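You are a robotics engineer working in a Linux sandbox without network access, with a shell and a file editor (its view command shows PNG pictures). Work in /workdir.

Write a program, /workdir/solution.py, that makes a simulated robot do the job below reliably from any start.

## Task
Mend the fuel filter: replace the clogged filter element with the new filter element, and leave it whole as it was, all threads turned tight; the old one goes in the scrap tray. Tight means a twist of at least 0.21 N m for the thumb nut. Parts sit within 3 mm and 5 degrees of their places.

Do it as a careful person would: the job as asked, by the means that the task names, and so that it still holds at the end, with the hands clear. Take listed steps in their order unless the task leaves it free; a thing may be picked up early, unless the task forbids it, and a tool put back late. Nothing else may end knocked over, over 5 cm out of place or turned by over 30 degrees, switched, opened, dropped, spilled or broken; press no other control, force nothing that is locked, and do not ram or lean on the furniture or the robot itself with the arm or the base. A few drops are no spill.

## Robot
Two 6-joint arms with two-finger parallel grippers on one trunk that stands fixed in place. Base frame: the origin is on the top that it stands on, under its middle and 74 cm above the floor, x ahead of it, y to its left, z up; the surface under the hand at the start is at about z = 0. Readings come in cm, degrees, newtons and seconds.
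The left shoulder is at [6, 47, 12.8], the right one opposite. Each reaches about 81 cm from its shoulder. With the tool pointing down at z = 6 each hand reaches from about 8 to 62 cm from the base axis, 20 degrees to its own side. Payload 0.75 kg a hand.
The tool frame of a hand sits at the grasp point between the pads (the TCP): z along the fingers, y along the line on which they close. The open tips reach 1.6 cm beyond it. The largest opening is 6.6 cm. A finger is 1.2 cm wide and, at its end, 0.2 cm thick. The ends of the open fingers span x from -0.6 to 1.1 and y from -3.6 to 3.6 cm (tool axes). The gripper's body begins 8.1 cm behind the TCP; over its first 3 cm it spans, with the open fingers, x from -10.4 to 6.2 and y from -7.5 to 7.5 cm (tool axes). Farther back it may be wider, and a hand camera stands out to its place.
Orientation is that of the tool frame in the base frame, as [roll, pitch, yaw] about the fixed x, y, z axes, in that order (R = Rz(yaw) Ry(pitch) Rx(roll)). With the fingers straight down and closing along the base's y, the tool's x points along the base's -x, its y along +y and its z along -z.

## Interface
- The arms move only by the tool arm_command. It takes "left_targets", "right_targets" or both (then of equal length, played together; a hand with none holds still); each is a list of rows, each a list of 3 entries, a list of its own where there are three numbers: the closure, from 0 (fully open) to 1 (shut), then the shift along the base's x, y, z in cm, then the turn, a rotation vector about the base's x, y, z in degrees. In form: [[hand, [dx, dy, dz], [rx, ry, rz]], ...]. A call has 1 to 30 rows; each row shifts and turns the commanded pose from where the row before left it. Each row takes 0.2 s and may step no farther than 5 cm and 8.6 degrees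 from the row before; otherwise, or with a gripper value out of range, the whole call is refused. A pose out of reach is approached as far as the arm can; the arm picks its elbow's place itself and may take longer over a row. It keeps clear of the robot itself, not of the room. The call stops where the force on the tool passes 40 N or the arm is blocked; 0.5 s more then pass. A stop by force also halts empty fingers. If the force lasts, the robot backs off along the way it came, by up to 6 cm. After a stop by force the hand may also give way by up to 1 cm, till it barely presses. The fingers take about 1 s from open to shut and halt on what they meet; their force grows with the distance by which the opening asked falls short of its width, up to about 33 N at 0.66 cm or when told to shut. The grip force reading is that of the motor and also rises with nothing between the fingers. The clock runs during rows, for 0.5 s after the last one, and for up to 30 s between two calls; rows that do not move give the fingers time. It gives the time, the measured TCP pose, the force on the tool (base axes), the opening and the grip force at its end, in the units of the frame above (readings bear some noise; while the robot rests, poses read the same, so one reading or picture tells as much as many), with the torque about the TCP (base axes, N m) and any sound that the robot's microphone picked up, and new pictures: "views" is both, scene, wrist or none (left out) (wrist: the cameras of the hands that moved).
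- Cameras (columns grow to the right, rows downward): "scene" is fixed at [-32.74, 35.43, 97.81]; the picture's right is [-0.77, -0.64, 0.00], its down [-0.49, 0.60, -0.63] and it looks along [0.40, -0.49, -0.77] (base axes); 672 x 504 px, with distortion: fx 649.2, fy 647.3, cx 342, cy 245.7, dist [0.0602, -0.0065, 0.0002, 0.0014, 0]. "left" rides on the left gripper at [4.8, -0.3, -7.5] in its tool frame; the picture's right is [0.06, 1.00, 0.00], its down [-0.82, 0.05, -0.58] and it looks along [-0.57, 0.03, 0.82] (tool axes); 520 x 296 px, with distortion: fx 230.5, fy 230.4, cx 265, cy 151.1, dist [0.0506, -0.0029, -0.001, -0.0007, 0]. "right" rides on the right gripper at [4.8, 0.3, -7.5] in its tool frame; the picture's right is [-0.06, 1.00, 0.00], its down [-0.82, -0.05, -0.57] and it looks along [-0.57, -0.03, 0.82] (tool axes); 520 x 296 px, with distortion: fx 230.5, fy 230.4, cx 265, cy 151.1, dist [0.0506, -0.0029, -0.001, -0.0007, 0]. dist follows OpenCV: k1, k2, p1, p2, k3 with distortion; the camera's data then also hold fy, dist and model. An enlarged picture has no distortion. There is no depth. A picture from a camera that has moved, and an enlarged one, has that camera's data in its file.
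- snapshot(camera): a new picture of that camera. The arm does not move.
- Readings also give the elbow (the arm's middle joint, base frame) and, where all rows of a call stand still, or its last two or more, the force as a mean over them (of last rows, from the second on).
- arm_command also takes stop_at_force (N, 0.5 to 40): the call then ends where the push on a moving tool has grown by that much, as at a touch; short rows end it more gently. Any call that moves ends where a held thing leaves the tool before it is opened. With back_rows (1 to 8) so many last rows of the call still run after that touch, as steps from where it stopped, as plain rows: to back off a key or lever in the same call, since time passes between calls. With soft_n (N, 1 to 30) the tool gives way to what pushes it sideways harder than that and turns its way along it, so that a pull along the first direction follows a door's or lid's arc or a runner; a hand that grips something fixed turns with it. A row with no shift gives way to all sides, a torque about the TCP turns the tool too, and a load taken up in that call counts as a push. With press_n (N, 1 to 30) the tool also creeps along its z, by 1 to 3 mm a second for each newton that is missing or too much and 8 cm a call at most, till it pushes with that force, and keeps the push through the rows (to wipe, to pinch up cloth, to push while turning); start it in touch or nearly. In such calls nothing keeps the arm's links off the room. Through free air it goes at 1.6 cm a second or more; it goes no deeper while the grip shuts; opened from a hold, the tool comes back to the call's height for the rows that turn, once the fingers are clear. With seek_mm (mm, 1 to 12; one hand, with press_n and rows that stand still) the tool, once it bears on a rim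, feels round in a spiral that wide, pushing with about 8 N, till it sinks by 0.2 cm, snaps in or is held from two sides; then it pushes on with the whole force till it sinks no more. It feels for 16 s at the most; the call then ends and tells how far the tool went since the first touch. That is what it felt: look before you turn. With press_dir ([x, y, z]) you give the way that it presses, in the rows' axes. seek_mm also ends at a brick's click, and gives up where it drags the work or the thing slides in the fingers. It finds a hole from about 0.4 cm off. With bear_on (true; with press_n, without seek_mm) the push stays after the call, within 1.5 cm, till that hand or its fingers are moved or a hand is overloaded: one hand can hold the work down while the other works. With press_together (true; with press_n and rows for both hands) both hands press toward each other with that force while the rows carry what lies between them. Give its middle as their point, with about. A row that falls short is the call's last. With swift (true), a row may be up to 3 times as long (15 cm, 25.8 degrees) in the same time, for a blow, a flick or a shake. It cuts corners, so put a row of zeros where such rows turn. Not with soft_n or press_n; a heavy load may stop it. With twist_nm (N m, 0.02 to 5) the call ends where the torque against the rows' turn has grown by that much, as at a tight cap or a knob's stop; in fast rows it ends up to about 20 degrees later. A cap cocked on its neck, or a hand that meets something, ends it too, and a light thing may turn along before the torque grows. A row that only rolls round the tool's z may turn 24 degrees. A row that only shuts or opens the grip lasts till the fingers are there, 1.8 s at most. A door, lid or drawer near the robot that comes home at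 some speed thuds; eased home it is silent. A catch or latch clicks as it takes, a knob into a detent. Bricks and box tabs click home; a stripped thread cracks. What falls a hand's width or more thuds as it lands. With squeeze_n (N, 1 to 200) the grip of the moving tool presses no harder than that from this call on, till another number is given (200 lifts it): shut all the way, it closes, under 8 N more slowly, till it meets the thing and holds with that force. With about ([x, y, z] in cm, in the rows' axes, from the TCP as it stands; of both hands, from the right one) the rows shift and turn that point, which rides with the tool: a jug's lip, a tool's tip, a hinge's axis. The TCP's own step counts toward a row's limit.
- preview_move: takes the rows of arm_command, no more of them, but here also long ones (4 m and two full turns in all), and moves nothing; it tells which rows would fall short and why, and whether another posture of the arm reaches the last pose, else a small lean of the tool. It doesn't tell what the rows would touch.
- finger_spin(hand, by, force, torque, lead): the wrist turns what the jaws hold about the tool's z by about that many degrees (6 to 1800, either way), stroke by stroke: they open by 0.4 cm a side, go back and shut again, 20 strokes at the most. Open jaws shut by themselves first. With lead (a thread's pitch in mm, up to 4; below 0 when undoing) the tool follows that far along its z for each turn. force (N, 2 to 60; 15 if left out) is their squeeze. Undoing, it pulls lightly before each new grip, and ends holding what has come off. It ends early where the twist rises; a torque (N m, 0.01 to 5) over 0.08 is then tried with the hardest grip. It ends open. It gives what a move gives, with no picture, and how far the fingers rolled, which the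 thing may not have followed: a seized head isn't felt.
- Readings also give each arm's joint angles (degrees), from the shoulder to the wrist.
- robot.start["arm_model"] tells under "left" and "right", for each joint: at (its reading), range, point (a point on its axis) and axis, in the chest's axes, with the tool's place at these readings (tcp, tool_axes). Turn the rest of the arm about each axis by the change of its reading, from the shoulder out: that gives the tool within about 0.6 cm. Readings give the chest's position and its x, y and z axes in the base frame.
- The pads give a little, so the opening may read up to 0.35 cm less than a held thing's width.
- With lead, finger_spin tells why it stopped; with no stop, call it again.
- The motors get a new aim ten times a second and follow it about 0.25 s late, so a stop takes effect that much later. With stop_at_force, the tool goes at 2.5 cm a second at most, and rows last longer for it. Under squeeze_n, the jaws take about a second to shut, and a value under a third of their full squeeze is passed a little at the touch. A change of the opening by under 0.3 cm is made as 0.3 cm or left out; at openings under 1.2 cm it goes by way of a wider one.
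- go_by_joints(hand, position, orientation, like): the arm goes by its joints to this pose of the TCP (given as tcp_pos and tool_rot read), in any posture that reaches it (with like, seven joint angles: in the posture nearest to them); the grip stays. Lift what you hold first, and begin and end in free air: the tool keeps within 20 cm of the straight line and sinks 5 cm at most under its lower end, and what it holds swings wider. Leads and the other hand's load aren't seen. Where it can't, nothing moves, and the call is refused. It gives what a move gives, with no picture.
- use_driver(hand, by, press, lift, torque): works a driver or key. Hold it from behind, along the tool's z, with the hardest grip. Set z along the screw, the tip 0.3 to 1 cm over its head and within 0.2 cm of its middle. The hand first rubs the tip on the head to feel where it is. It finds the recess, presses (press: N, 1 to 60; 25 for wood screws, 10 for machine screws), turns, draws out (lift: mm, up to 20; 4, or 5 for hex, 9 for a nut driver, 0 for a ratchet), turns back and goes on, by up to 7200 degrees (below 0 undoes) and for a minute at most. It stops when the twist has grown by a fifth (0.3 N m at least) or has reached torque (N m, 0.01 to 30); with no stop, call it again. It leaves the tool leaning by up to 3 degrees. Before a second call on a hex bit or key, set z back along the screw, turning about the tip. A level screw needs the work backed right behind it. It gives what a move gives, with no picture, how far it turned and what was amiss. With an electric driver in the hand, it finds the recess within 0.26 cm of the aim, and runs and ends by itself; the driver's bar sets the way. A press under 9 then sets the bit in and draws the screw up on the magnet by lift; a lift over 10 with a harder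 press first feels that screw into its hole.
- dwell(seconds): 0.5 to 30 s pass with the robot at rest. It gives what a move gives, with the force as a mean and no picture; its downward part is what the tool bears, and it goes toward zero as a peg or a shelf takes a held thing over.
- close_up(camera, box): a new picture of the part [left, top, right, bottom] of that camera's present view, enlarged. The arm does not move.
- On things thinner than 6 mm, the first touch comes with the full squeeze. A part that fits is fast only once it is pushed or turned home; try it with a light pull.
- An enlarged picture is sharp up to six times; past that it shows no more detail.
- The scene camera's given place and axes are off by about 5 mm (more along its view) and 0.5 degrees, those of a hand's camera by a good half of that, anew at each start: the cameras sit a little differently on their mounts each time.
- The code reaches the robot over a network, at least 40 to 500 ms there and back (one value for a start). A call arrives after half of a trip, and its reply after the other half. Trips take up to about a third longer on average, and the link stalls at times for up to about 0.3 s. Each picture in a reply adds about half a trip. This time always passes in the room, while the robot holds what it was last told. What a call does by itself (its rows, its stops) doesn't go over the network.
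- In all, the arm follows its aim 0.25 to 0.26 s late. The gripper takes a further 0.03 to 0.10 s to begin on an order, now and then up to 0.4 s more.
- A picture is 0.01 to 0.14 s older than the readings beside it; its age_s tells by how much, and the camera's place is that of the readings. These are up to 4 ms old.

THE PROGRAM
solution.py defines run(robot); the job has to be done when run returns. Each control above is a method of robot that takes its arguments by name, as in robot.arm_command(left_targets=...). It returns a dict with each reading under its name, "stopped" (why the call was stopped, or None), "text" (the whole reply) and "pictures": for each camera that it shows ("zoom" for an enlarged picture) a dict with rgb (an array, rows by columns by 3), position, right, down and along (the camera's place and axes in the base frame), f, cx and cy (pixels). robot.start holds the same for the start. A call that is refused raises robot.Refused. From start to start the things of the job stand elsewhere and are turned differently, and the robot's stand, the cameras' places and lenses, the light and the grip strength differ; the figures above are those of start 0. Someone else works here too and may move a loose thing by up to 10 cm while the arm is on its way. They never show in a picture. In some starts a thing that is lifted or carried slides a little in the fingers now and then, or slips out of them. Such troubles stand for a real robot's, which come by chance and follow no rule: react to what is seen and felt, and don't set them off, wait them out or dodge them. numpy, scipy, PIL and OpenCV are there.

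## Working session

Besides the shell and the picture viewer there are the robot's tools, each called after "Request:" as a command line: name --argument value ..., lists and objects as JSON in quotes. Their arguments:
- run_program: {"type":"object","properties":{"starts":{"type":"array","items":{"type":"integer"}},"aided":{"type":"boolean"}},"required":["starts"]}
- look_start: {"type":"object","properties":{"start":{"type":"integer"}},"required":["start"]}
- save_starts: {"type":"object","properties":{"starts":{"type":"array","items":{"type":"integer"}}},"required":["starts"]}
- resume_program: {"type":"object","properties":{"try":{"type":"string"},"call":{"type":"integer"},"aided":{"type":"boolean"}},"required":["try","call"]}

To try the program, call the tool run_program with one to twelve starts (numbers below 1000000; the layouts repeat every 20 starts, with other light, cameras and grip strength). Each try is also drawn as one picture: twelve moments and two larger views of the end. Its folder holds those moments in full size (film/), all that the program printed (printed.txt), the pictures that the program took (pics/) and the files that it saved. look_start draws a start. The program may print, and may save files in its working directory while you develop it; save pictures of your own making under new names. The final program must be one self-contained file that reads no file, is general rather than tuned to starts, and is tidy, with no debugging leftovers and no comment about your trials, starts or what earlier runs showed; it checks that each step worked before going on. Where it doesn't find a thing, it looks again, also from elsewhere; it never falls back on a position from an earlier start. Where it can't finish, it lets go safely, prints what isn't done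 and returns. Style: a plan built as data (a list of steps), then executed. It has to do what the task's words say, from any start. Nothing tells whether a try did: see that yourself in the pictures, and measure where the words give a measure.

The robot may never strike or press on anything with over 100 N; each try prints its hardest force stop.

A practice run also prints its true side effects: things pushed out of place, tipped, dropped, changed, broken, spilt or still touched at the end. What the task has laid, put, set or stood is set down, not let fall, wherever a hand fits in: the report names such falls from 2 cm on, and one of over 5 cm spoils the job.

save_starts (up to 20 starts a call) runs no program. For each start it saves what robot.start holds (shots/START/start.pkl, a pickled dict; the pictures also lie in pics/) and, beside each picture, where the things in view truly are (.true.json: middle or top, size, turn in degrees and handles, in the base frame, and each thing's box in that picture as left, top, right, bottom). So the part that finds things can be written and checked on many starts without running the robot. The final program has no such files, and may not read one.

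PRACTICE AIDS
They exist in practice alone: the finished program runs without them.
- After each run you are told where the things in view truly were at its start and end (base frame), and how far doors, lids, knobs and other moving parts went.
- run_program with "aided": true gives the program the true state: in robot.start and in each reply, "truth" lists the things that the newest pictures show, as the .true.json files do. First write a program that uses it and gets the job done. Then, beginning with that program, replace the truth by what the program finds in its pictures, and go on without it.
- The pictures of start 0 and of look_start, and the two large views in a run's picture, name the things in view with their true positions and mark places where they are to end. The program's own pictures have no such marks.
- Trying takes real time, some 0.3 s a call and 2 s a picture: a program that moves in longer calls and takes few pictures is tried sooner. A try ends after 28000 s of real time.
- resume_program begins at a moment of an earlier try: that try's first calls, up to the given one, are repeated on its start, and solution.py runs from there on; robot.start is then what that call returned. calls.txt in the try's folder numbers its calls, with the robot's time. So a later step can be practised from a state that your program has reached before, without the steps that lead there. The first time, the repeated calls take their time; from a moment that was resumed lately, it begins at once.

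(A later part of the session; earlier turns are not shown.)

```bash
cd /workdir && cat src/60_hand.py
```

```text
# ---------------------------------------------------------------- hands

TOUCH = 5.0  # N
EASY, STRETCHED = 2.5, 0.9  # the reach that an arm keeps in hand: as a rule, and over a part as a last resort
Stance = namedtuple("Stance", "effort pose")


def standoff(part, hold):
    """The step back along the tool's z that frees the open fingers from a part."""
    return shift(z=apply(hold, part.bulk())[:, 2].min() - 3.2)


class Hand:
    """An arm with its camera, and what it holds."""

    def __init__(self, link, side, bench):
        self.bench, self.arm = bench, Arm(link, side)
        self.camera = Camera(link, self.arm)
        self.filter = None  # the filter's pose as this hand has measured it
        self.part, self.grip, self.hold = None, None, None
        self.barred = []  # the poses at which, or on the way to which, the arm was stopped
        bench.fixtures.append((*self.arm.shoulder[:2], 8.0, 14.0))

    # ---- moving

    def check(self, through, *goals):
        """Raise if the hand has lost what it held, or was stopped. It backs away from the robot's own body."""
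        if self.part and (self.arm.emptied or self.arm.value("width") < self.grip.width - 1):
            raise Trouble(f"the {self.release(LOST).name} slipped out of the fingers")
        if not through:
            self.barred += [pose for pose in (self.arm.pose(), *goals) if not self.bench.on_filter(pose)]
            if self.arm.hemmed_in:
                self.arm.play([shift(*1.5 * heading(bearing(self.arm.aim[:2, 3]))) @ self.arm.aim @ shift(z=-1.5)])
            raise Trouble(f"the {self.arm.side} arm was stopped")

    def move(self, goal, pace=1.0):
        self.check(self.arm.follow(straight([self.arm.pose(), goal], pace)), goal)

    def settle(self, goal, within=0.05):
        """Creep to a goal close by, in free air."""
        for _ in range(5):
            error = change(goal, self.arm.pose())
            if norm(error[:2]) < within and abs(error[2]) < 3 * within and norm(error[3:]) < 8 * within:
                return
            self.move(goal, 0.5)
            self.arm.learn()

    def bulk(self):
        return np.vstack([HAND, apply(self.hold, self.part.bulk()) if self.part else FINGER])

    def raised(self, pose):
        """The pose, lifted until the hand and its load pass over everything."""
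        return shift(z=self.bench.rise(apply(pose, self.bulk()))) @ pose

    def travel(self, goal):
        """Go to a goal by way of a safe height, and round the pole."""
        start = self.arm.pose()
        first, last = (pose if self.arm.solve(self.raised(pose)) is None else self.raised(pose)
                       for pose in (start, goal))
        way = self.arm.between(first, last)
        for _ in range(2):
            needs = [(past_pole(points), self.bench.rise(points)) for points in (apply(p, self.bulk()) for p in way)]
            way = [self.arm.swung(pose, *need) for pose, need in zip(way, maximum_filter1d(needs, 3, axis=0))]
        self.check(self.arm.follow(straight([start, first], 1.2) + straight([first, *way[1:-1], last], 2.6) +
                                   straight([last, goal], 1.2) + [goal]), goal)
        for allowed in (1.2, 2.5):
            if norm(change(goal, self.arm.pose()) / (1, 1, 1, 2, 2, 2)) < allowed:
                return
            self.check(self.arm.trim())
            if apart(goal, self.arm.pose()) < 4:
                self.move(goal)
        raise Trouble(f"the {self.arm.side} arm did not get to {goal[:3, 3].round(1)}")

    def park(self):
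        goal = hand_pose((*(self.arm.shoulder[:2] + (22, 0)), 32), 0)
        if apart(self.arm.pose(), goal) > 6 or self.arm.pose()[2, 3] < 28:
            self.travel(goal)

    def advance(self, goal, way=-UP, beyond=0.0):
        """Go in small steps along way to goal and on by beyond, until the tool bears on something.

        Returns how far short of the goal it was held up, or None.
        """
        def short():
            return (goal - self.arm.pose())[:3, 3] @ way

        pushes, length = [], short() + beyond
        for left in np.linspace(length, 0, int(abs(length) / 0.4) + 2)[1:]:
            self.check(self.arm.follow([shift(*(beyond - left) * way) @ goal]))
            pushes.append(-self.arm.value("contact_force") @ way)
            if pushes[-1] - np.median(pushes[-6:-1] or pushes) > TOUCH:
                return short()
            self.arm.learn()
        return short() if short() > 0.7 else None

    # ---- choosing poses

    def reaches(self, pose, spare=EASY, bulk=HAND):
        points = apply(pose, bulk)
        if self.arm.spare(pose) < spare or past_pole(points) or self.bench.behind(points).max() > WALL:
            return False
        if any(norm(change(pose, other) / (4, 4, 4, 30, 30, 30)) < 1 for other in self.barred):
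            return False
        joints = self.arm.solve(pose)
        return joints is not None and self.arm.leeway(joints) > 8

    def vantage(self, target, back=9.0, above=18.0, roll=0.0):
        """A pose from which the camera looks down on a point, tilted no more than the reach calls for; or None."""
        for share in (1, 0.5, 0):
            for tilt in (0, 10, 20, 30, 40):
                pose = self.raised(shift(*target) @ turn(z=self.arm.facing(target)) @ turn(y=-tilt) @
                                   turn(z=-share * roll) @ hand_pose((-back, 0, above), 0))
                if self.reaches(pose) and not trapped(apply(pose, HAND), self.arm.shoulder):
                    return pose
        return None

    def alike(self, part, place, rolls=range(-135, 136, 15)):
        """The poses of a part at a place, spun about its axis by these rolls of the wrist."""
        return part.alike(place, self.arm.facing(place[:3, 3]) - np.array(rolls))

    def stance(self, part, poses, grip):
        """The handiest tool pose that grips a part so in one of these poses, which are all alike; or None."""
        tools, bulk = poses @ inv(grip.hold), hand_bulk(grip.opening)
        heights = tools[:, 2, :3] @ bulk.T + tools[:, 2, 3:]
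        tools = tools[(tools[:, 2, 2] < -0.47) & (heights[:, :len(PALM)].min(1) > 1.2) & (heights.min(1) > 0.2)]
        tools = [tool for tool in tools if self.arm.spare(tool) > EASY]
        if not tools:
            return None
        facing, on_filter, options = self.arm.facing(poses[0, :3, 3]), self.bench.on_filter(poses[0]), []
        obstacles, retreat = self.bench.obstacles(part, not on_filter), standoff(part, grip.hold) @ shift(z=-2)
        swept = np.vstack([apply(retreat @ shift(z=z), PALM) for z in (0, 2)])
        for tool in tools:
            tilt, roll, points = 180 - lean(tool), abs(wrap(facing - yaw_of(tool))), apply(tool, bulk)
            gap = min(clearance(points, obstacles), norm(off_pole(points), axis=1).min() - POLE - 0.4,
                      clearance(apply(tool, swept), obstacles) - 1.2)
            if gap > -0.5 and (part is TRAY_WALL or not self.bench.fenced(points)):
                risk = 4 * max(0, 1.5 - gap) + 40 * max(0, -gap) + (0 if on_filter else self.bench.risk(points))
                risk += 20 * trapped(points, self.arm.shoulder)
                options.append(Stance(tilt / 10 + (tilt / 25) ** 2 + roll / 40 + risk, tool))
        for spare, (effort, tool) in product((EASY, STRETCHED), sorted(options, key=lambda option: option.effort)):
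            lift = self.bench.rise(apply(tool, np.vstack([HAND, apply(grip.hold, part.bulk())])))
            if all(self.reaches(pose, spare, bulk) for pose in (tool, shift(z=lift) @ tool, tool @ retreat)):
                return Stance(effort + 12 * (EASY - spare), tool)
        return None

    # ---- looking

    def watch(self, target, *args, **kwargs):
        """Go to a vantage over a point."""
        pose = self.vantage(target, *args, **kwargs)
        if pose is None:
            raise Trouble(f"the {self.arm.side} hand cannot look at {np.round(target)}")
        self.travel(pose)

    def look(self, points=None):
        """A picture, enlarged on the points if any are given, without what the hand holds."""
        view = self.camera.look() if points is None else self.camera.look_at(points)
        if self.part:
            view.blank(apply(self.arm.pose() @ self.hold, self.part.bulk(0.3)))
        return view

    def calibrate(self):
        """Measure the arm's errors and the filter's place, by looking at the filter from several sides."""
        guess, model = self.bench.filter, self.bench.fitted()
        self.arm.grip(OPEN_WIDTH)
        self.watch((guess @ PIVOT)[:3, 3], 9, 17)
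        view = self.look()
        tries = [fit(view, model, guess @ turn(z=yaw), (2, 2, 1, 5, 5, 8), PIVOT, search=5, reach=0.8)
                 for yaw in range(-90, 90, 12)]
        found = max(tries, key=lambda found: found.support * found.count)
        if found.support < 0.45:
            raise Trouble("the filter is not where it seemed to be")
        calibration = Calibration(self.arm, shift(*guess[:3, 3]) @ turn(z=yaw_of(found.pose)))
        calibration.add_filter(view, found)
        for back, above, roll in ((7, 14, 0), (3, 10, 70), (3, 10, -70), (0, 8, 0)):
            self.watch((calibration.filter @ PIVOT)[:3, 3], back, above, roll)
            view = self.look(around(calibration.filter, 6.5, 0, 15))
            found = fit(view, model, calibration.filter, (0.8, 0.8, 0.8, 3, 3, 4), PIVOT, search=1.5, reach=0.5)
            if found.support < 0.45:
                raise Trouble("the filter could not be measured")
            calibration.add_filter(view, found)
            if not roll:
                view = self.camera.look_at(around(self.arm.pose(), 4.5, 0, 1.6), fingers=True)
                found = fit(view, [(finger_edges(self.arm.value("width")), 0)], self.arm.pose(),
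                            (0.3, 0.3, 0.3, 0.4, 0.4, 0.4), shift(), search=0.5, reach=0.3)
                if found.support > 0.4:
                    calibration.add_fingers(view, found)
        self.filter = self.bench.filter = calibration.filter

    def hiders(self, part):
        """The shapes that may hide some of a part, each with its pose."""
        return [(shape, self.filter @ shift(z=z)) for shape, z in self.bench.fitted(but=part)]

    def inspect(self, part, near):
        """Look from three sides for a part near a point, on the filter if the point is. True if it is there."""
        part.state, perched, views = LOST, self.bench.on_filter(shift(*near)), []
        for roll in (80, 0, -80):
            self.watch(near, roll=roll)
            views.append(self.look(apply(shift(*near) @ inv(part.centre), part.bulk(4.5 if perched else 4))))
        if perched:
            spots = [self.filter @ shift(z=z) for z in part.perches]
        else:
            seen = [match for view in views for match in matches(view, part.pieces, part.rests(45),
                                                                 self.bench.pieces(), near[:2] - 3.3, near[:2] + 3.2)]
            middles = [part.middle(match.pose) for match in distinct(seen)[:2]]
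            spots = [shift(*middle[:2], self.bench.floor(middle)) for middle in middles]

        def ranked(guesses):
            found = [judge(views, part, guess, perched, self.hiders(part)) for guess in guesses]
            return sorted(found, key=lambda match: -match.score)

        def best_of(postures):
            rough = ranked(spot @ posture for spot in spots for posture in postures)
            return ranked(match.pose for match in rough[:6])[0] if spots else Match(0, None)

        best = best_of([shift()] if perched else part.rests(20))
        if best.score < 0.6:  # it may lean or hang on something
            propped = best_of([pose for slant in range(15, 181, 15) for pose in part.postures(slant, 30)])
            best = propped if propped.score > max(best.score, 0.4) + 0.15 else best
        if best.score > 0.4:
            off_seat = inv(self.filter @ shift(z=part.seat)) @ best.pose
            on_stud = norm(off_seat[:2, 3]) < 0.7 and -0.5 < off_seat[2, 3] < part.play and lean(off_seat) < 12
            part.state, part.pose = ON_FILTER if on_stud else LOOSE, best.pose
        return best.score > 0.4

    def measure(self, part, doubt):
        """Correct the pose of a part that rests within doubt cm of where it is thought to be. True if it does."""
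        view = self.look(apply(part.pose, part.bulk(doubt + 0.7)))
        tries = [fit(view, [(part.shape, 0)], part.pose, (doubt, doubt, 0.2, 1.5, 1.5, 5), part.pivot(part.pose),
                     search=search, others=self.hiders(part)) for search in (doubt / 3, doubt)]
        found = max(tries, key=lambda found: found.support)
        if found.support > 0.38:
            swung = turn(z=change(part.pose, found.pose)[5])
            part.pose = shift(*part.middle(found.pose)) @ swung @ shift(*-part.middle(part.pose)) @ part.pose
        return found.support > 0.38

    def measure_hold(self):
        """Look how the part sits in the fingers."""
        part, tool = self.part, self.arm.pose()
        view, pads = self.camera.look_at(apply(tool @ self.hold, part.bulk(1.0))), inv(self.hold) @ shift(z=PINCH)
        tries = {swung: fit(view, [(part.shape, 0)], tool @ self.hold @ pads @ turn(y=swung) @ inv(pads),
                            (0.4, 0.1, 0.4, 1.0, 5, 1.0), pads, search=1.0) for swung in (0, -12, 12)}
        found = tries[max(tries, key=lambda swung: tries[swung].support - 0.1 * bool(swung))]
        if found.support > 0.4:
            self.hold = inv(tool) @ found.pose

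    def seated(self, part):
        """Look whether a part sits on the filter as it should."""
        top = shift(z=part.shape.height)
        for roll in (0, 60):
            self.watch((self.filter @ PIVOT)[:3, 3], 5, 11, roll)
            view, rest = self.look(around(self.filter, 6, 0, 15)), self.bench.fitted(but=part)
            whole = fit(view, rest, self.filter, (0.3, 0.3, 0.2, 0.4, 0.4, 1), PIVOT, search=0.5,
                        others=[(part.shape, self.filter @ shift(z=part.seat))]).pose
            seat = whole @ shift(z=part.seat)
            found = fit(view, [(part.shape, 0)], seat, (0.1, 0.1, 0.6, 2, 2, 0.1), top,
                        others=[(shape, whole @ shift(z=z)) for shape, z in rest])
            error = inv(seat @ top) @ found.pose @ top
            if found.support > 0.35 and norm(error[:3, 3]) < 0.3 and lean(error) < 5:
                return True
        return False

    # ---- taking and putting

    def approach(self, part, grip, **choice):
        """Bring the open fingers round a part."""
        self.arm.grip(grip.opening)
        if part.state == ON_FILTER:
            part.pose = self.filter @ shift(z=part.seat)
        stance = self.stance(part, self.alike(part, part.pose, **choice), grip)
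        if stance is None:
            raise Trouble(f"the {self.arm.side} hand cannot get at the {part.name}")
        part.pose, back = stance.pose @ grip.hold, standoff(part, grip.hold)

        def aim(doubt):
            if part.state == LOOSE and not self.measure(part, doubt):
                part.state = LOST
                raise Trouble(f"the {part.name} is not where it was")
            return part.pose @ inv(grip.hold)

        self.travel(stance.pose @ back @ shift(z=-2))
        self.check(self.arm.trim())
        goal = aim(2.5)
        self.move(goal @ back)
        self.settle(goal @ back, 0.1)
        goal = aim(0.8)
        short = self.advance(goal, goal[:3, 2])
        if short is None:
            self.settle(aim(0.6))
        elif short < 0.6:
            self.move(goal @ shift(z=-short - 0.2))
        else:
            tips = apply(self.arm.pose(), [(0, side * (grip.opening / 2 + 0.1), 1.6) for side in (1, -1)])
            self.bench.fixtures += [(x, y, 0.45, z + 0.5) for x, y, z in tips]
            self.move(goal @ back)
            part.state = LOST
            raise Trouble(f"the fingers met something on their way to the {part.name}")

    def shut_on(self, part, grip):
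        if not -0.45 < self.arm.grip(0) - grip.width < (2 if grip.tilt is None else 0.45):
            self.arm.grip(grip.opening)
            part.state = LOST
            raise Trouble(f"the fingers did not close on the {part.name} as they should")

    def lift(self, part, grip):
        """Lift the part that the fingers are shut on."""
        self.part, self.grip, self.hold, part.state = part, grip, grip.hold, IN_HAND
        self.move(self.raised(self.arm.pose()), 0.5)

    def take(self, part, grip):
        self.approach(part, grip)
        self.shut_on(part, grip)
        self.lift(part, grip)

    def offer(self, place, entry, **choice):
        """Bring the held part to entry cm over a place. Returns the tool pose that puts it there."""
        stance = self.stance(self.part, self.alike(self.part, place, **choice), self.grip)
        if stance is None:
            raise Trouble(f"the {self.arm.side} hand cannot bring the {self.part.name} to its place")
        target = stance.pose @ self.grip.hold
        self.travel(shift(z=entry + 1.2) @ target @ inv(self.hold))
        self.check(self.arm.trim())
        self.measure_hold()
        self.settle(shift(z=entry) @ target @ inv(self.hold))
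        return target

    def insert(self, target, entry, depth):
        """Lower the held part along the stud until it bears within depth of its target; try aside where it catches."""
        for aside in [(0, 0)] + [size * heading(angle)[:2] for size in (0.17, 0.32) for angle in range(0, 360, 72)]:
            goal = shift(*aside) @ target @ inv(self.hold)
            self.settle(shift(z=entry) @ goal)
            height = self.advance(goal, beyond=1.5)
            if height is not None and height < depth:
                return
            self.move(shift(z=entry + 0.5) @ goal, 0.5)
            self.measure_hold()
        raise Trouble(f"the {self.part.name} does not go onto the stud")

    def set_down(self, place):
        """Set the held part down at a place."""
        part = self.part
        target = self.offer(place, 4.5 if self.bench.in_tray(place[:3, 3]) else 2.0)
        height = self.advance(target @ inv(self.hold), beyond=1.5)
        if height is not None and height > 0.9:
            self.bench.table.strike_out(place)
            raise Trouble(f"something is in the way where the {part.name} should go")
        self.let_go(LOST if height is None else LOOSE)
        part.pose = shift(*(part.middle(part.pose) - part.middle(target))[:2]) @ target

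    def release(self, state):
        """Open the fingers. Returns the part that they held."""
        part, self.part = self.part, None
        part.state, part.pose = state, self.arm.pose() @ self.hold
        self.arm.grip(OPEN_WIDTH)
        return part

    def let_go(self, state):
        """Stop pushing, open the fingers and draw them back from the part."""
        self.arm.relax()
        self.move(self.arm.pose() @ standoff(self.release(state), self.hold), 0.6)

    def tray_ways(self, goal):
        """The ways to slide the tray to a goal by one of its walls: a stance at each end."""
        walls = [shift(*TRAY_HALF * heading(yaw)[:2]) @ turn(z=yaw + side) @ shift(along)
                 for yaw, side, along in product(range(0, 360, 90), (90, -90), (0, 4, -4))]
        ways = [[self.stance(TRAY_WALL, np.array([place @ wall]), grip) for place in (self.bench.tray, goal)]
                for wall, grip in product(walls, TRAY_WALL.grips)]
        return [way for way in ways if all(way)]

    def slide(self, start, end):
        """Pinch a thin wall at one tool pose, and let go of it at another."""
        back = shift(z=-6)
        self.arm.grip(4.5)
        self.travel(start @ back)
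        if self.advance(start, start[:3, 2]) is None:
            self.arm.grip(0)
            self.move(end, 0.5)
            self.arm.relax()
            self.arm.grip(3.0)
        self.move(self.arm.pose() @ back)
        self.arm.grip(OPEN_WIDTH)


def judge(views, part, guess, perched, hiders):
    """Fit a guess at a part's pose to each view. It scores by the edges in the best two, and by how they agree."""
    freedom, search = ((2, 2, 0.05, 8, 8, 1), 3.5) if perched else ((2, 2, 0.05, 2, 2, 15), 2.0)
    fits = [(fit(view, [(part.shape, 0)], guess, freedom, part.pivot(guess), search, 0.6, hiders), view.eye)
            for view in views]
    fits = sorted(fits, key=lambda pair: -pair[0].support * min(pair[0].count, 30))[:2]
    pose, eyes = fits[0][0].pose, [eye for _, eye in fits]
    across = [np.eye(3) - np.outer(ray, ray) for ray in (unit(part.middle(found.pose) - eye) for found, eye in fits)]
    middle = np.linalg.solve(sum(across) + 1e-3 * np.eye(3),
                             sum(a @ eye for a, eye in zip(across, eyes)) + 1e-3 * part.middle(pose))
    gap, rise = 2 * norm(across[0] @ (middle - eyes[0])), middle[2] - part.middle(guess)[2]
    support = np.mean([found.support for found, _ in fits])
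    score = support / (1 + (gap / 1.2) ** 2 + (rise / (2.5 if perched else 1.2)) ** 2)
    return Match(score, shift(*middle - part.middle(pose) - (not perched) * rise * UP) @ pose)
```

```bash
cd /workdir && cat src/70_job.py src/65_nut.py
```

```text
# ---------------------------------------------------------------- the job

TURNED = [turn(z=yaw) for yaw in range(0, 180, 15)]
MOST_MOVES = 6


class Job:
    """The steps of the job. Each may be run again after a Trouble, and goes on from how things stand."""

    def __init__(self, robot):
        link = Link(robot)
        self.scene = Camera(link)
        self.bench = Bench(self.scene.lens["along"])
        self.hands = [Hand(link, side, self.bench) for side in ("left", "right")]
        self.main, self.thread = None, None

    def make_way(self, hand=None):
        """Park all hands but this one."""
        for other in self.hands:
            if other is not hand:
                other.park()

    def use(self, hand):
        """Get a hand ready for fine work."""
        self.make_way(hand)
        if hand.filter is None:
            hand.calibrate()
        return hand

    def nearest(self, point):
        """The hand that holds something; else a measured one that is near enough; else the nearer one."""
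        def rank(hand):
            distance = norm(point[:2] - hand.arm.shoulder[:2])
            return hand.part is None, hand.filter is None or distance > 63, distance

        return min(self.hands, key=rank)

    # ---- finding

    def round_filter(self):
        """Pictures of the table on all sides of the filter."""
        for back, roll in ((6, 90), (6, -90), (24, 0)):
            self.use(self.main).watch(self.bench.filter[:3, 3], back, 27, roll)
            yield self.main.look()

    def from_above(self, place):
        """A picture of the table round a place, if a hand can take one."""
        hand = self.use(self.nearest(place[:3, 3]))
        if hand.vantage((*place[:2, 3], 0), 10, 22) is not None:
            hand.watch((*place[:2, 3], 0), 10, 22)
            yield hand.look()

    def outlooks(self, near=None):
        """Pictures of the table from ever more places."""
        if near is not None:
            yield from self.from_above(near)
        self.make_way()
        yield self.scene.look()
        if self.main:
            yield from self.round_filter()
        for (radius, angle), hand in product(((28, 85), (40, 50), (28, 0)), self.hands):
            yaw = -angle * np.sign(hand.arm.shoulder[1])
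            for roll in (110, 0, -110):
                self.make_way(hand)
                hand.travel(hand_pose(hand.arm.shoulder * (1, 1, 0) + radius * heading(yaw) + 31 * UP, yaw + roll))
                yield hand.look()
            yield self.scene.look()

    def find_filter(self):
        for view in self.outlooks():
            found = matches(view, FILTER_PIECES, TURNED[::2])
            if found and found[0].score > 0.45:
                self.bench.filter = found[0].pose
                try:
                    self.main = self.use(self.nearest(self.bench.filter[:3, 3]))
                except Trouble as trouble:
                    print(f"Looking for the filter again: {trouble}")
                    continue
                self.thread = Thread(self.main, self.bench.parts["nut"])
                if view.pose is self.scene.stand:
                    self.scene.correct(*(apply(pose, (0, 0, 7)) for pose in (found[0].pose, self.bench.filter)))
                    view.pose = self.scene.stand
                    self.bench.table.add(view)
                return
        raise Trouble("the filter was not found")

    def map_table(self):
        for view in self.round_filter():
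            self.bench.table.add(view)

    def sees_tray(self, view):
        found = [match for match in matches(view, TRAY_PIECES, TURNED) if match.score > 0.38]
        if found:
            self.bench.tray = found[0].pose
        return bool(found)

    def find_tray(self):
        """Find the tray, and measure its pose from above."""
        bench = self.bench
        for view in self.outlooks(bench.tray):
            if self.sees_tray(view) and any(map(self.sees_tray, self.from_above(bench.tray))):
                if bench.tray_home is None:
                    bench.tray_home = bench.tray
                return
        raise Trouble("the scrap tray was not found")

    def clues(self, part):
        """The points at which a lost part may be. Faint ones, and those that may be on the board, come last."""
        bench, later = self.bench, []
        perch = apply(bench.filter, (0, 0, part.seat + part.shape.height / 2))
        if part.pose is not None and apart(part.pose, bench.filter) < 12:
            yield perch
        for view in self.outlooks(part.pose):
            found = [Match(match.score - 0.04 * np.clip(-bench.table.room(match.pose[:3, 3]), 0, 5), match.pose)
                     for match in matches(view, part.pieces, part.rests(45), bench.pieces())]
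            good = [match for match in distinct(found) if match.score > 0.4 and bench.behind(match.pose[:3, 3]) < BOARD]
            yield from [part.middle(match.pose) for match in good[:2]]
            later += found
        yield perch
        yield from [part.middle(match.pose) for match in distinct(later)[:12]]

    def sees_part(self, part, near):
        hand = self.nearest(near)
        try:
            return hand.vantage(near) is not None and self.use(hand).inspect(part, near)
        except Trouble as trouble:
            print(f"Looking elsewhere for the {part.name}: {trouble}")
            return False

    def find(self, key):
        """Look for a part until a hand has seen it from close by."""
        part, tried = self.bench.parts[key], []
        part.state = LOST
        for near in self.clues(part):
            if all(norm(near - other) > 2.5 for other in tried):
                tried.append(near)
                if self.sees_part(part, near):
                    if apart(part.pose, self.bench.tray) < 17:  # it may have fallen against the tray
                        self.find_tray()
                    return
        raise Trouble(f"the {part.name} was not found")

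    # ---- moving parts

    def next_move(self, part, goals, suits, used):
        """The hand, grip and place of the first move on the easiest way that brings a part to one of the goals.

        The last move is made with a hand and a grip that suit. Before that, the part may be set down and taken anew,
        at stops that are the same wherever it lies, so that each move goes on with the way; but at none already used.
        """
        holds = [(hand, grip) for hand in self.hands for grip in part.grips]

        def efforts(place):
            poses = {hand: hand.alike(part, place) for hand in self.hands}
            stances = [hand.stance(part, poses[hand], grip) for hand, grip in holds]
            return [stance.effort + (hand.filter is None) / 2 if stance else np.inf
                    for stance, (hand, _) in zip(stances, holds)]

        if part.state == IN_HAND:
            holds = [(hand, hand.grip) for hand in self.hands if hand.part is part] + holds
            table = [[0] + [np.inf] * (len(holds) - 1)]
        else:
            table = [efforts(part.pose if part.state == LOOSE else self.bench.filter @ shift(z=part.seat))]
        table += [np.where([suits(*hold) for hold in holds], efforts(goal), np.inf) for goal in goals]
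        places = [None] + goals
        if np.min(np.add(table[0], table[1:])) > 14:
            postures = [pose for lean in (0, 90) for pose in part.postures(lean, 45)]
            stops = [spot @ posture for spot in self.bench.free_spots(5, 9, but=part) for posture in postures]
            stops = [stop for stop in stops if not any(np.allclose(stop, other) for other in used)]
            table, places = table + [efforts(stop) for stop in stops], places + stops
        pairs = np.array(table)[:, None] + np.array(table)
        totals, nexts, _ = dijkstra(pairs.min(2) + 8, indices=range(1, len(goals) + 1), min_only=True,
                                    return_predecessors=True)
        if np.isinf(totals[0]):
            return self.makeshift_move(part)
        return *holds[pairs[0, nexts[0]].argmin()], places[nexts[0]]

    def makeshift_move(self, part):
        """A hand, a grip and a free place for a part that lies where no proper grip gets at it."""
        stops = self.bench.resting_places(part)
        ways = [(hand.stance(part, hand.alike(part, part.pose), grip), hand, grip)
                for hand, grip in product(self.hands, part.makeshifts) if part.state == LOOSE]
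        for stance, hand, grip in sorted((way for way in ways if way[0]), key=lambda way: way[0].effort):
            for stop in stops:
                there = hand.stance(part, hand.alike(part, stop), grip)
                if there and there.effort < stance.effort + 3:
                    return hand, grip, stop
        raise Trouble(f"no hand can move the {part.name}")

    def fetch(self, key, goals, suits=lambda hand, grip: True):
        """Get a part into a hand so that it can be put at one of the goals(). Returns that hand and that goal."""
        part, used = self.bench.parts[key], []
        for _ in range(MOST_MOVES):
            if part.state == LOST:
                self.find(key)
            if key == "nut":
                self.unscrew()
            places = goals()
            hand, grip, place = self.next_move(part, places, suits, used)
            measured = hand.filter is not None
            self.use(hand)
            if not measured:
                continue
            if part.state != IN_HAND:
                hand.take(part, grip)
            if any(place is goal for goal in places):
                return hand, place
            used.append(place)
            hand.set_down(place)
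            hand.inspect(part, part.middle(part.pose))
        raise Trouble(f"the {part.name} could not be brought into the right grip")

    # ---- the steps

    def unscrew(self):
        if self.bench.parts["nut"].state == ON_FILTER:
            self.use(self.main)
            self.thread.undo()

    def set_aside(self, key):
        part, main = self.bench.parts[key], self.main

        def handy_spot():
            for spot in self.bench.free_spots():
                if 20 < norm(spot[:2, 3] - main.arm.shoulder[:2]) < 50:
                    if main.stance(part, main.alike(part, spot, range(-45, 46, 15)), part.upright):
                        return [spot]
            raise Trouble(f"there is no room for the {part.name}")

        if part.state == LOST:
            self.find(key)
        if part.state != LOOSE or self.bench.on_filter(part.pose) or self.bench.in_tray(part.middle(part.pose)):
            hand, spot = self.fetch(key, handy_spot)
            hand.set_down(spot)
            if part.state == LOST or not hand.measure(part, 1.0):
                part.state = LOST
                raise Trouble(f"the {part.name} is not where it was set down")

    def scrap(self, key):
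        part = self.bench.parts[key]

        def tray_spots():
            spots = [self.bench.tray @ shift(x, 0, TRAY_FLOOR) for x in (0, 1.5, -1.5)]
            return spots + [spots[0] @ pose for pose in part.postures(90, 90)]

        def scrapped():
            return part.state == LOOSE and self.bench.in_tray(part.middle(part.pose), 2.0)

        self.find_tray()
        try:
            hand, spot = self.fetch(key, tray_spots)
        except Trouble:
            if scrapped():
                return
            raise
        hand.set_down(spot)
        self.find_tray()
        if not hand.measure(part, 2.0):
            self.find(key)
        if not scrapped():
            raise Trouble(f"the {part.name} is not in the tray")

    def mount(self, key):
        part = self.bench.parts[key]
        hand, _ = self.fetch(key, lambda: [self.bench.filter @ shift(z=part.seat)],
                             lambda hand, grip: 0 <= grip.tilt <= 30)
        entry = STUD_TOP + 0.8 - part.seat
        hand.insert(hand.offer(hand.filter @ shift(z=part.seat), entry), entry, 0.55)
        hand.let_go(ON_FILTER)
        if not hand.seated(part):
            part.state = LOST
            raise Trouble(f"the {part.name} does not sit as it should")

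    def start_nut(self):
        self.fetch("nut", lambda: [self.bench.filter @ shift(z=STUD_TOP)],
                   lambda hand, grip: hand is self.main and grip.tilt == 0)
        self.thread.start()

    def tighten(self):
        nut = self.bench.parts["nut"]
        if nut.state != ON_FILTER:
            self.start_nut()
        if apart(self.main.arm.pose(), self.main.filter) > 1:
            self.main.approach(nut, nut.upright, rolls=[0])
        self.thread.do_up()
        self.main.arm.grip(OPEN_WIDTH)
        if not self.main.seated(nut):
            raise Trouble("the thumb nut is not down on the cover")

    def put_tray_back(self):
        """Draw the tray back to its place if a falling part has pushed it."""
        bench = self.bench
        for _ in range(3):
            self.find_tray()
            swung = wrap(4 * change(bench.tray, bench.tray_home)[5]) / 4
            if apart(bench.tray, bench.tray_home) < 3.2 and abs(swung) < 25:
                return
            self.find("old")
            goal = frame(bench.tray[:3, :3], bench.tray_home[:3, 3]) @ turn(z=swung)
            ways = [(hand, *way) for hand in self.hands for way in hand.tray_ways(goal)]
            if ways:
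                hand, start, end = min(ways, key=lambda way: way[1].effort + way[2].effort)
                self.use(hand).slide(start.pose, end.pose)
        raise Trouble("the scrap tray is out of place")

    def empty_hands(self):
        for key, part in self.bench.parts.items():
            if part.state == IN_HAND:
                hand, place = self.fetch(key, lambda: self.bench.resting_places(part))
                hand.set_down(place)

    def withdraw(self):
        for hand in self.hands:
            if not hand.part:
                hand.arm.grip(OPEN_WIDTH)
                hand.park()


Step = namedtuple("Step", "title action parts", defaults=[()])

PLAN = [
    Step("find and measure the filter", Job.find_filter),
    Step("look for free room on the table", Job.map_table),
    Step("find the scrap tray", Job.find_tray),
    Step("find the new element", Job.find, ["new"]),
    Step("unscrew the thumb nut", Job.unscrew),
    Step("set the thumb nut aside", Job.set_aside, ["nut"]),
    Step("set the cover aside", Job.set_aside, ["cover"]),
    Step("put the clogged element in the scrap tray", Job.scrap, ["old"]),
    Step("put the new element in", Job.mount, ["new"]),
    Step("put the cover on", Job.mount, ["cover"]),
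    Step("start the thumb nut on its thread", Job.start_nut),
    Step("turn the thumb nut tight", Job.tighten),
    Step("see that the scrap tray is in its place", Job.put_tray_back),
]
ENDING = [
    Step("set down what the hands hold", Job.empty_hands),
    Step("take the hands away", Job.withdraw),
]
ATTEMPTS = 8


def carry_out(job, step):
    for _ in range(ATTEMPTS):
        try:
            step.action(job, *step.parts)
            return True
        except (Trouble, ValueError) as trouble:
            print(f"{step.title}: {trouble}")
    return False


def run(robot):
    job, left = Job(robot), list(PLAN)
    while left and carry_out(job, left[0]):
        left.pop(0)
    left += [step for step in ENDING if not carry_out(job, step)]
    if left:
        print("Not done:", "; ".join(step.title for step in left))
    else:
        print("Done: the filter is whole and tight with the new element, and the old one is in the scrap tray.")
# ---------------------------------------------------------------- the thread

PITCH = 0.125
STROKE = 145.0  # the wrist rolls this far to either side
TIGHT = 0.33  # N m, with a margin over the 0.21 asked
MOST_STROKES = 16


class Thread:
    """The thumb nut on its stud, and the hand that turns it."""

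    def __init__(self, hand, nut):
        self.hand, self.arm, self.nut = hand, hand.arm, nut
        self.turned = 0.0  # how many degrees the nut is off its seat
        self.length = None  # at how many degrees it came off
        self.free = []  # torque readings with the nut running free

    def twist(self):
        """The torque against turning home."""
        return self.arm.value("moment")[2]

    def regrip(self, roll):
        """Open, wind the wrist back to roll, centre the hand and shut."""
        self.arm.grip(self.nut.upright.width + 1.8)
        self.hand.check(self.arm.roll(roll - self.arm.rolled()))
        place = self.hand.filter[:3, 3] + (0, 0, self.nut.seat + PITCH * np.clip(self.turned, 0, 2400) / 360)
        self.hand.settle(shift(*place) @ turn(z=yaw_of(self.arm.pose())) @ inv(self.nut.upright.hold), 0.1)
        self.hand.shut_on(self.nut, self.nut.upright)

    def comes_off(self):
        """Pull lightly at the nut. If the thread holds it, the hand stops pulling."""
        start = self.arm.pose()
        self.hand.move(shift(z=0.9) @ start, 0.2)
        if self.arm.pose()[2, 3] - start[2, 3] > 0.45 and self.arm.value("width") > self.nut.upright.width - 0.35:
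            return True
        self.arm.relax()
        return False

    def undo(self):
        """Unscrew the nut and lift it off."""
        self.hand.approach(self.nut, self.nut.upright, rolls=[0])
        for _ in range(MOST_STROKES):
            self.regrip(STROKE)
            self.hand.check(self.arm.roll(-30, 5) and self.arm.roll(30 - 2 * STROKE))
            self.turned += 2 * STROKE
            if self.turned > 1200 and self.comes_off():
                self.turned = self.length = self.length or self.turned
                self.hand.lift(self.nut, self.nut.upright)
                return
        raise Trouble("the thumb nut does not come off")

    def start(self):
        """Set the held nut on the stud and turn it until the thread has taken it."""
        hand, entry = self.hand, 1.0
        for _ in range(3):
            target = hand.offer(hand.filter @ shift(z=STUD_TOP - 0.5), entry, rolls=[-STROKE])
            skew = inv(hand.grip.hold) @ hand.hold
            if lean(skew) > 7 or norm(apply(skew, (0, 0, 1))[:2]) > 0.35:
                hand.grip = hand.grip._replace(tilt=None)
                raise Trouble("the thumb nut sits askew in the fingers")
            hand.insert(target, entry, 0.3)
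            ran = self.arm.roll(2 * STROKE, 12, twist_nm=0.2)
            hand.check(True)
            self.free = [self.twist()]
            if not ran or not self.comes_off():
                self.length = self.length or self.turned
                self.nut.state, hand.part, self.turned = ON_FILTER, None, self.length - 2 * STROKE
                if not ran:
                    raise Trouble("the thumb nut binds on the thread")
                return
        raise Trouble("the thread does not take the thumb nut")

    def do_up(self):
        """Run the nut down, at first in whole strokes, then in short steps until it is tight."""
        while self.turned > 2 * STROKE + 450:
            self.regrip(-STROKE)
            ran = self.arm.roll(2 * STROKE, twist_nm=0.15)
            self.turned = self.turned - 2 * STROKE if ran else 0.0
            self.free += [self.twist()] * ran
        for _ in range(MOST_STROKES):
            self.regrip(-STROKE)
            self.turned, twist = self.turned - 2 * STROKE, 0.0
            while self.arm.rolled() < STROKE or (twist > 0.1 and self.arm.rolled() < STROKE + 20):
                self.hand.check(self.arm.roll(2 if twist > 0.1 else 8, 4.1, rest=2))
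                twist = self.twist() - np.median(self.free)
                if twist > TIGHT:
                    return
                if twist < 0.1:
                    self.free.append(self.twist())
        raise Trouble("the thumb nut does not get tight")
```

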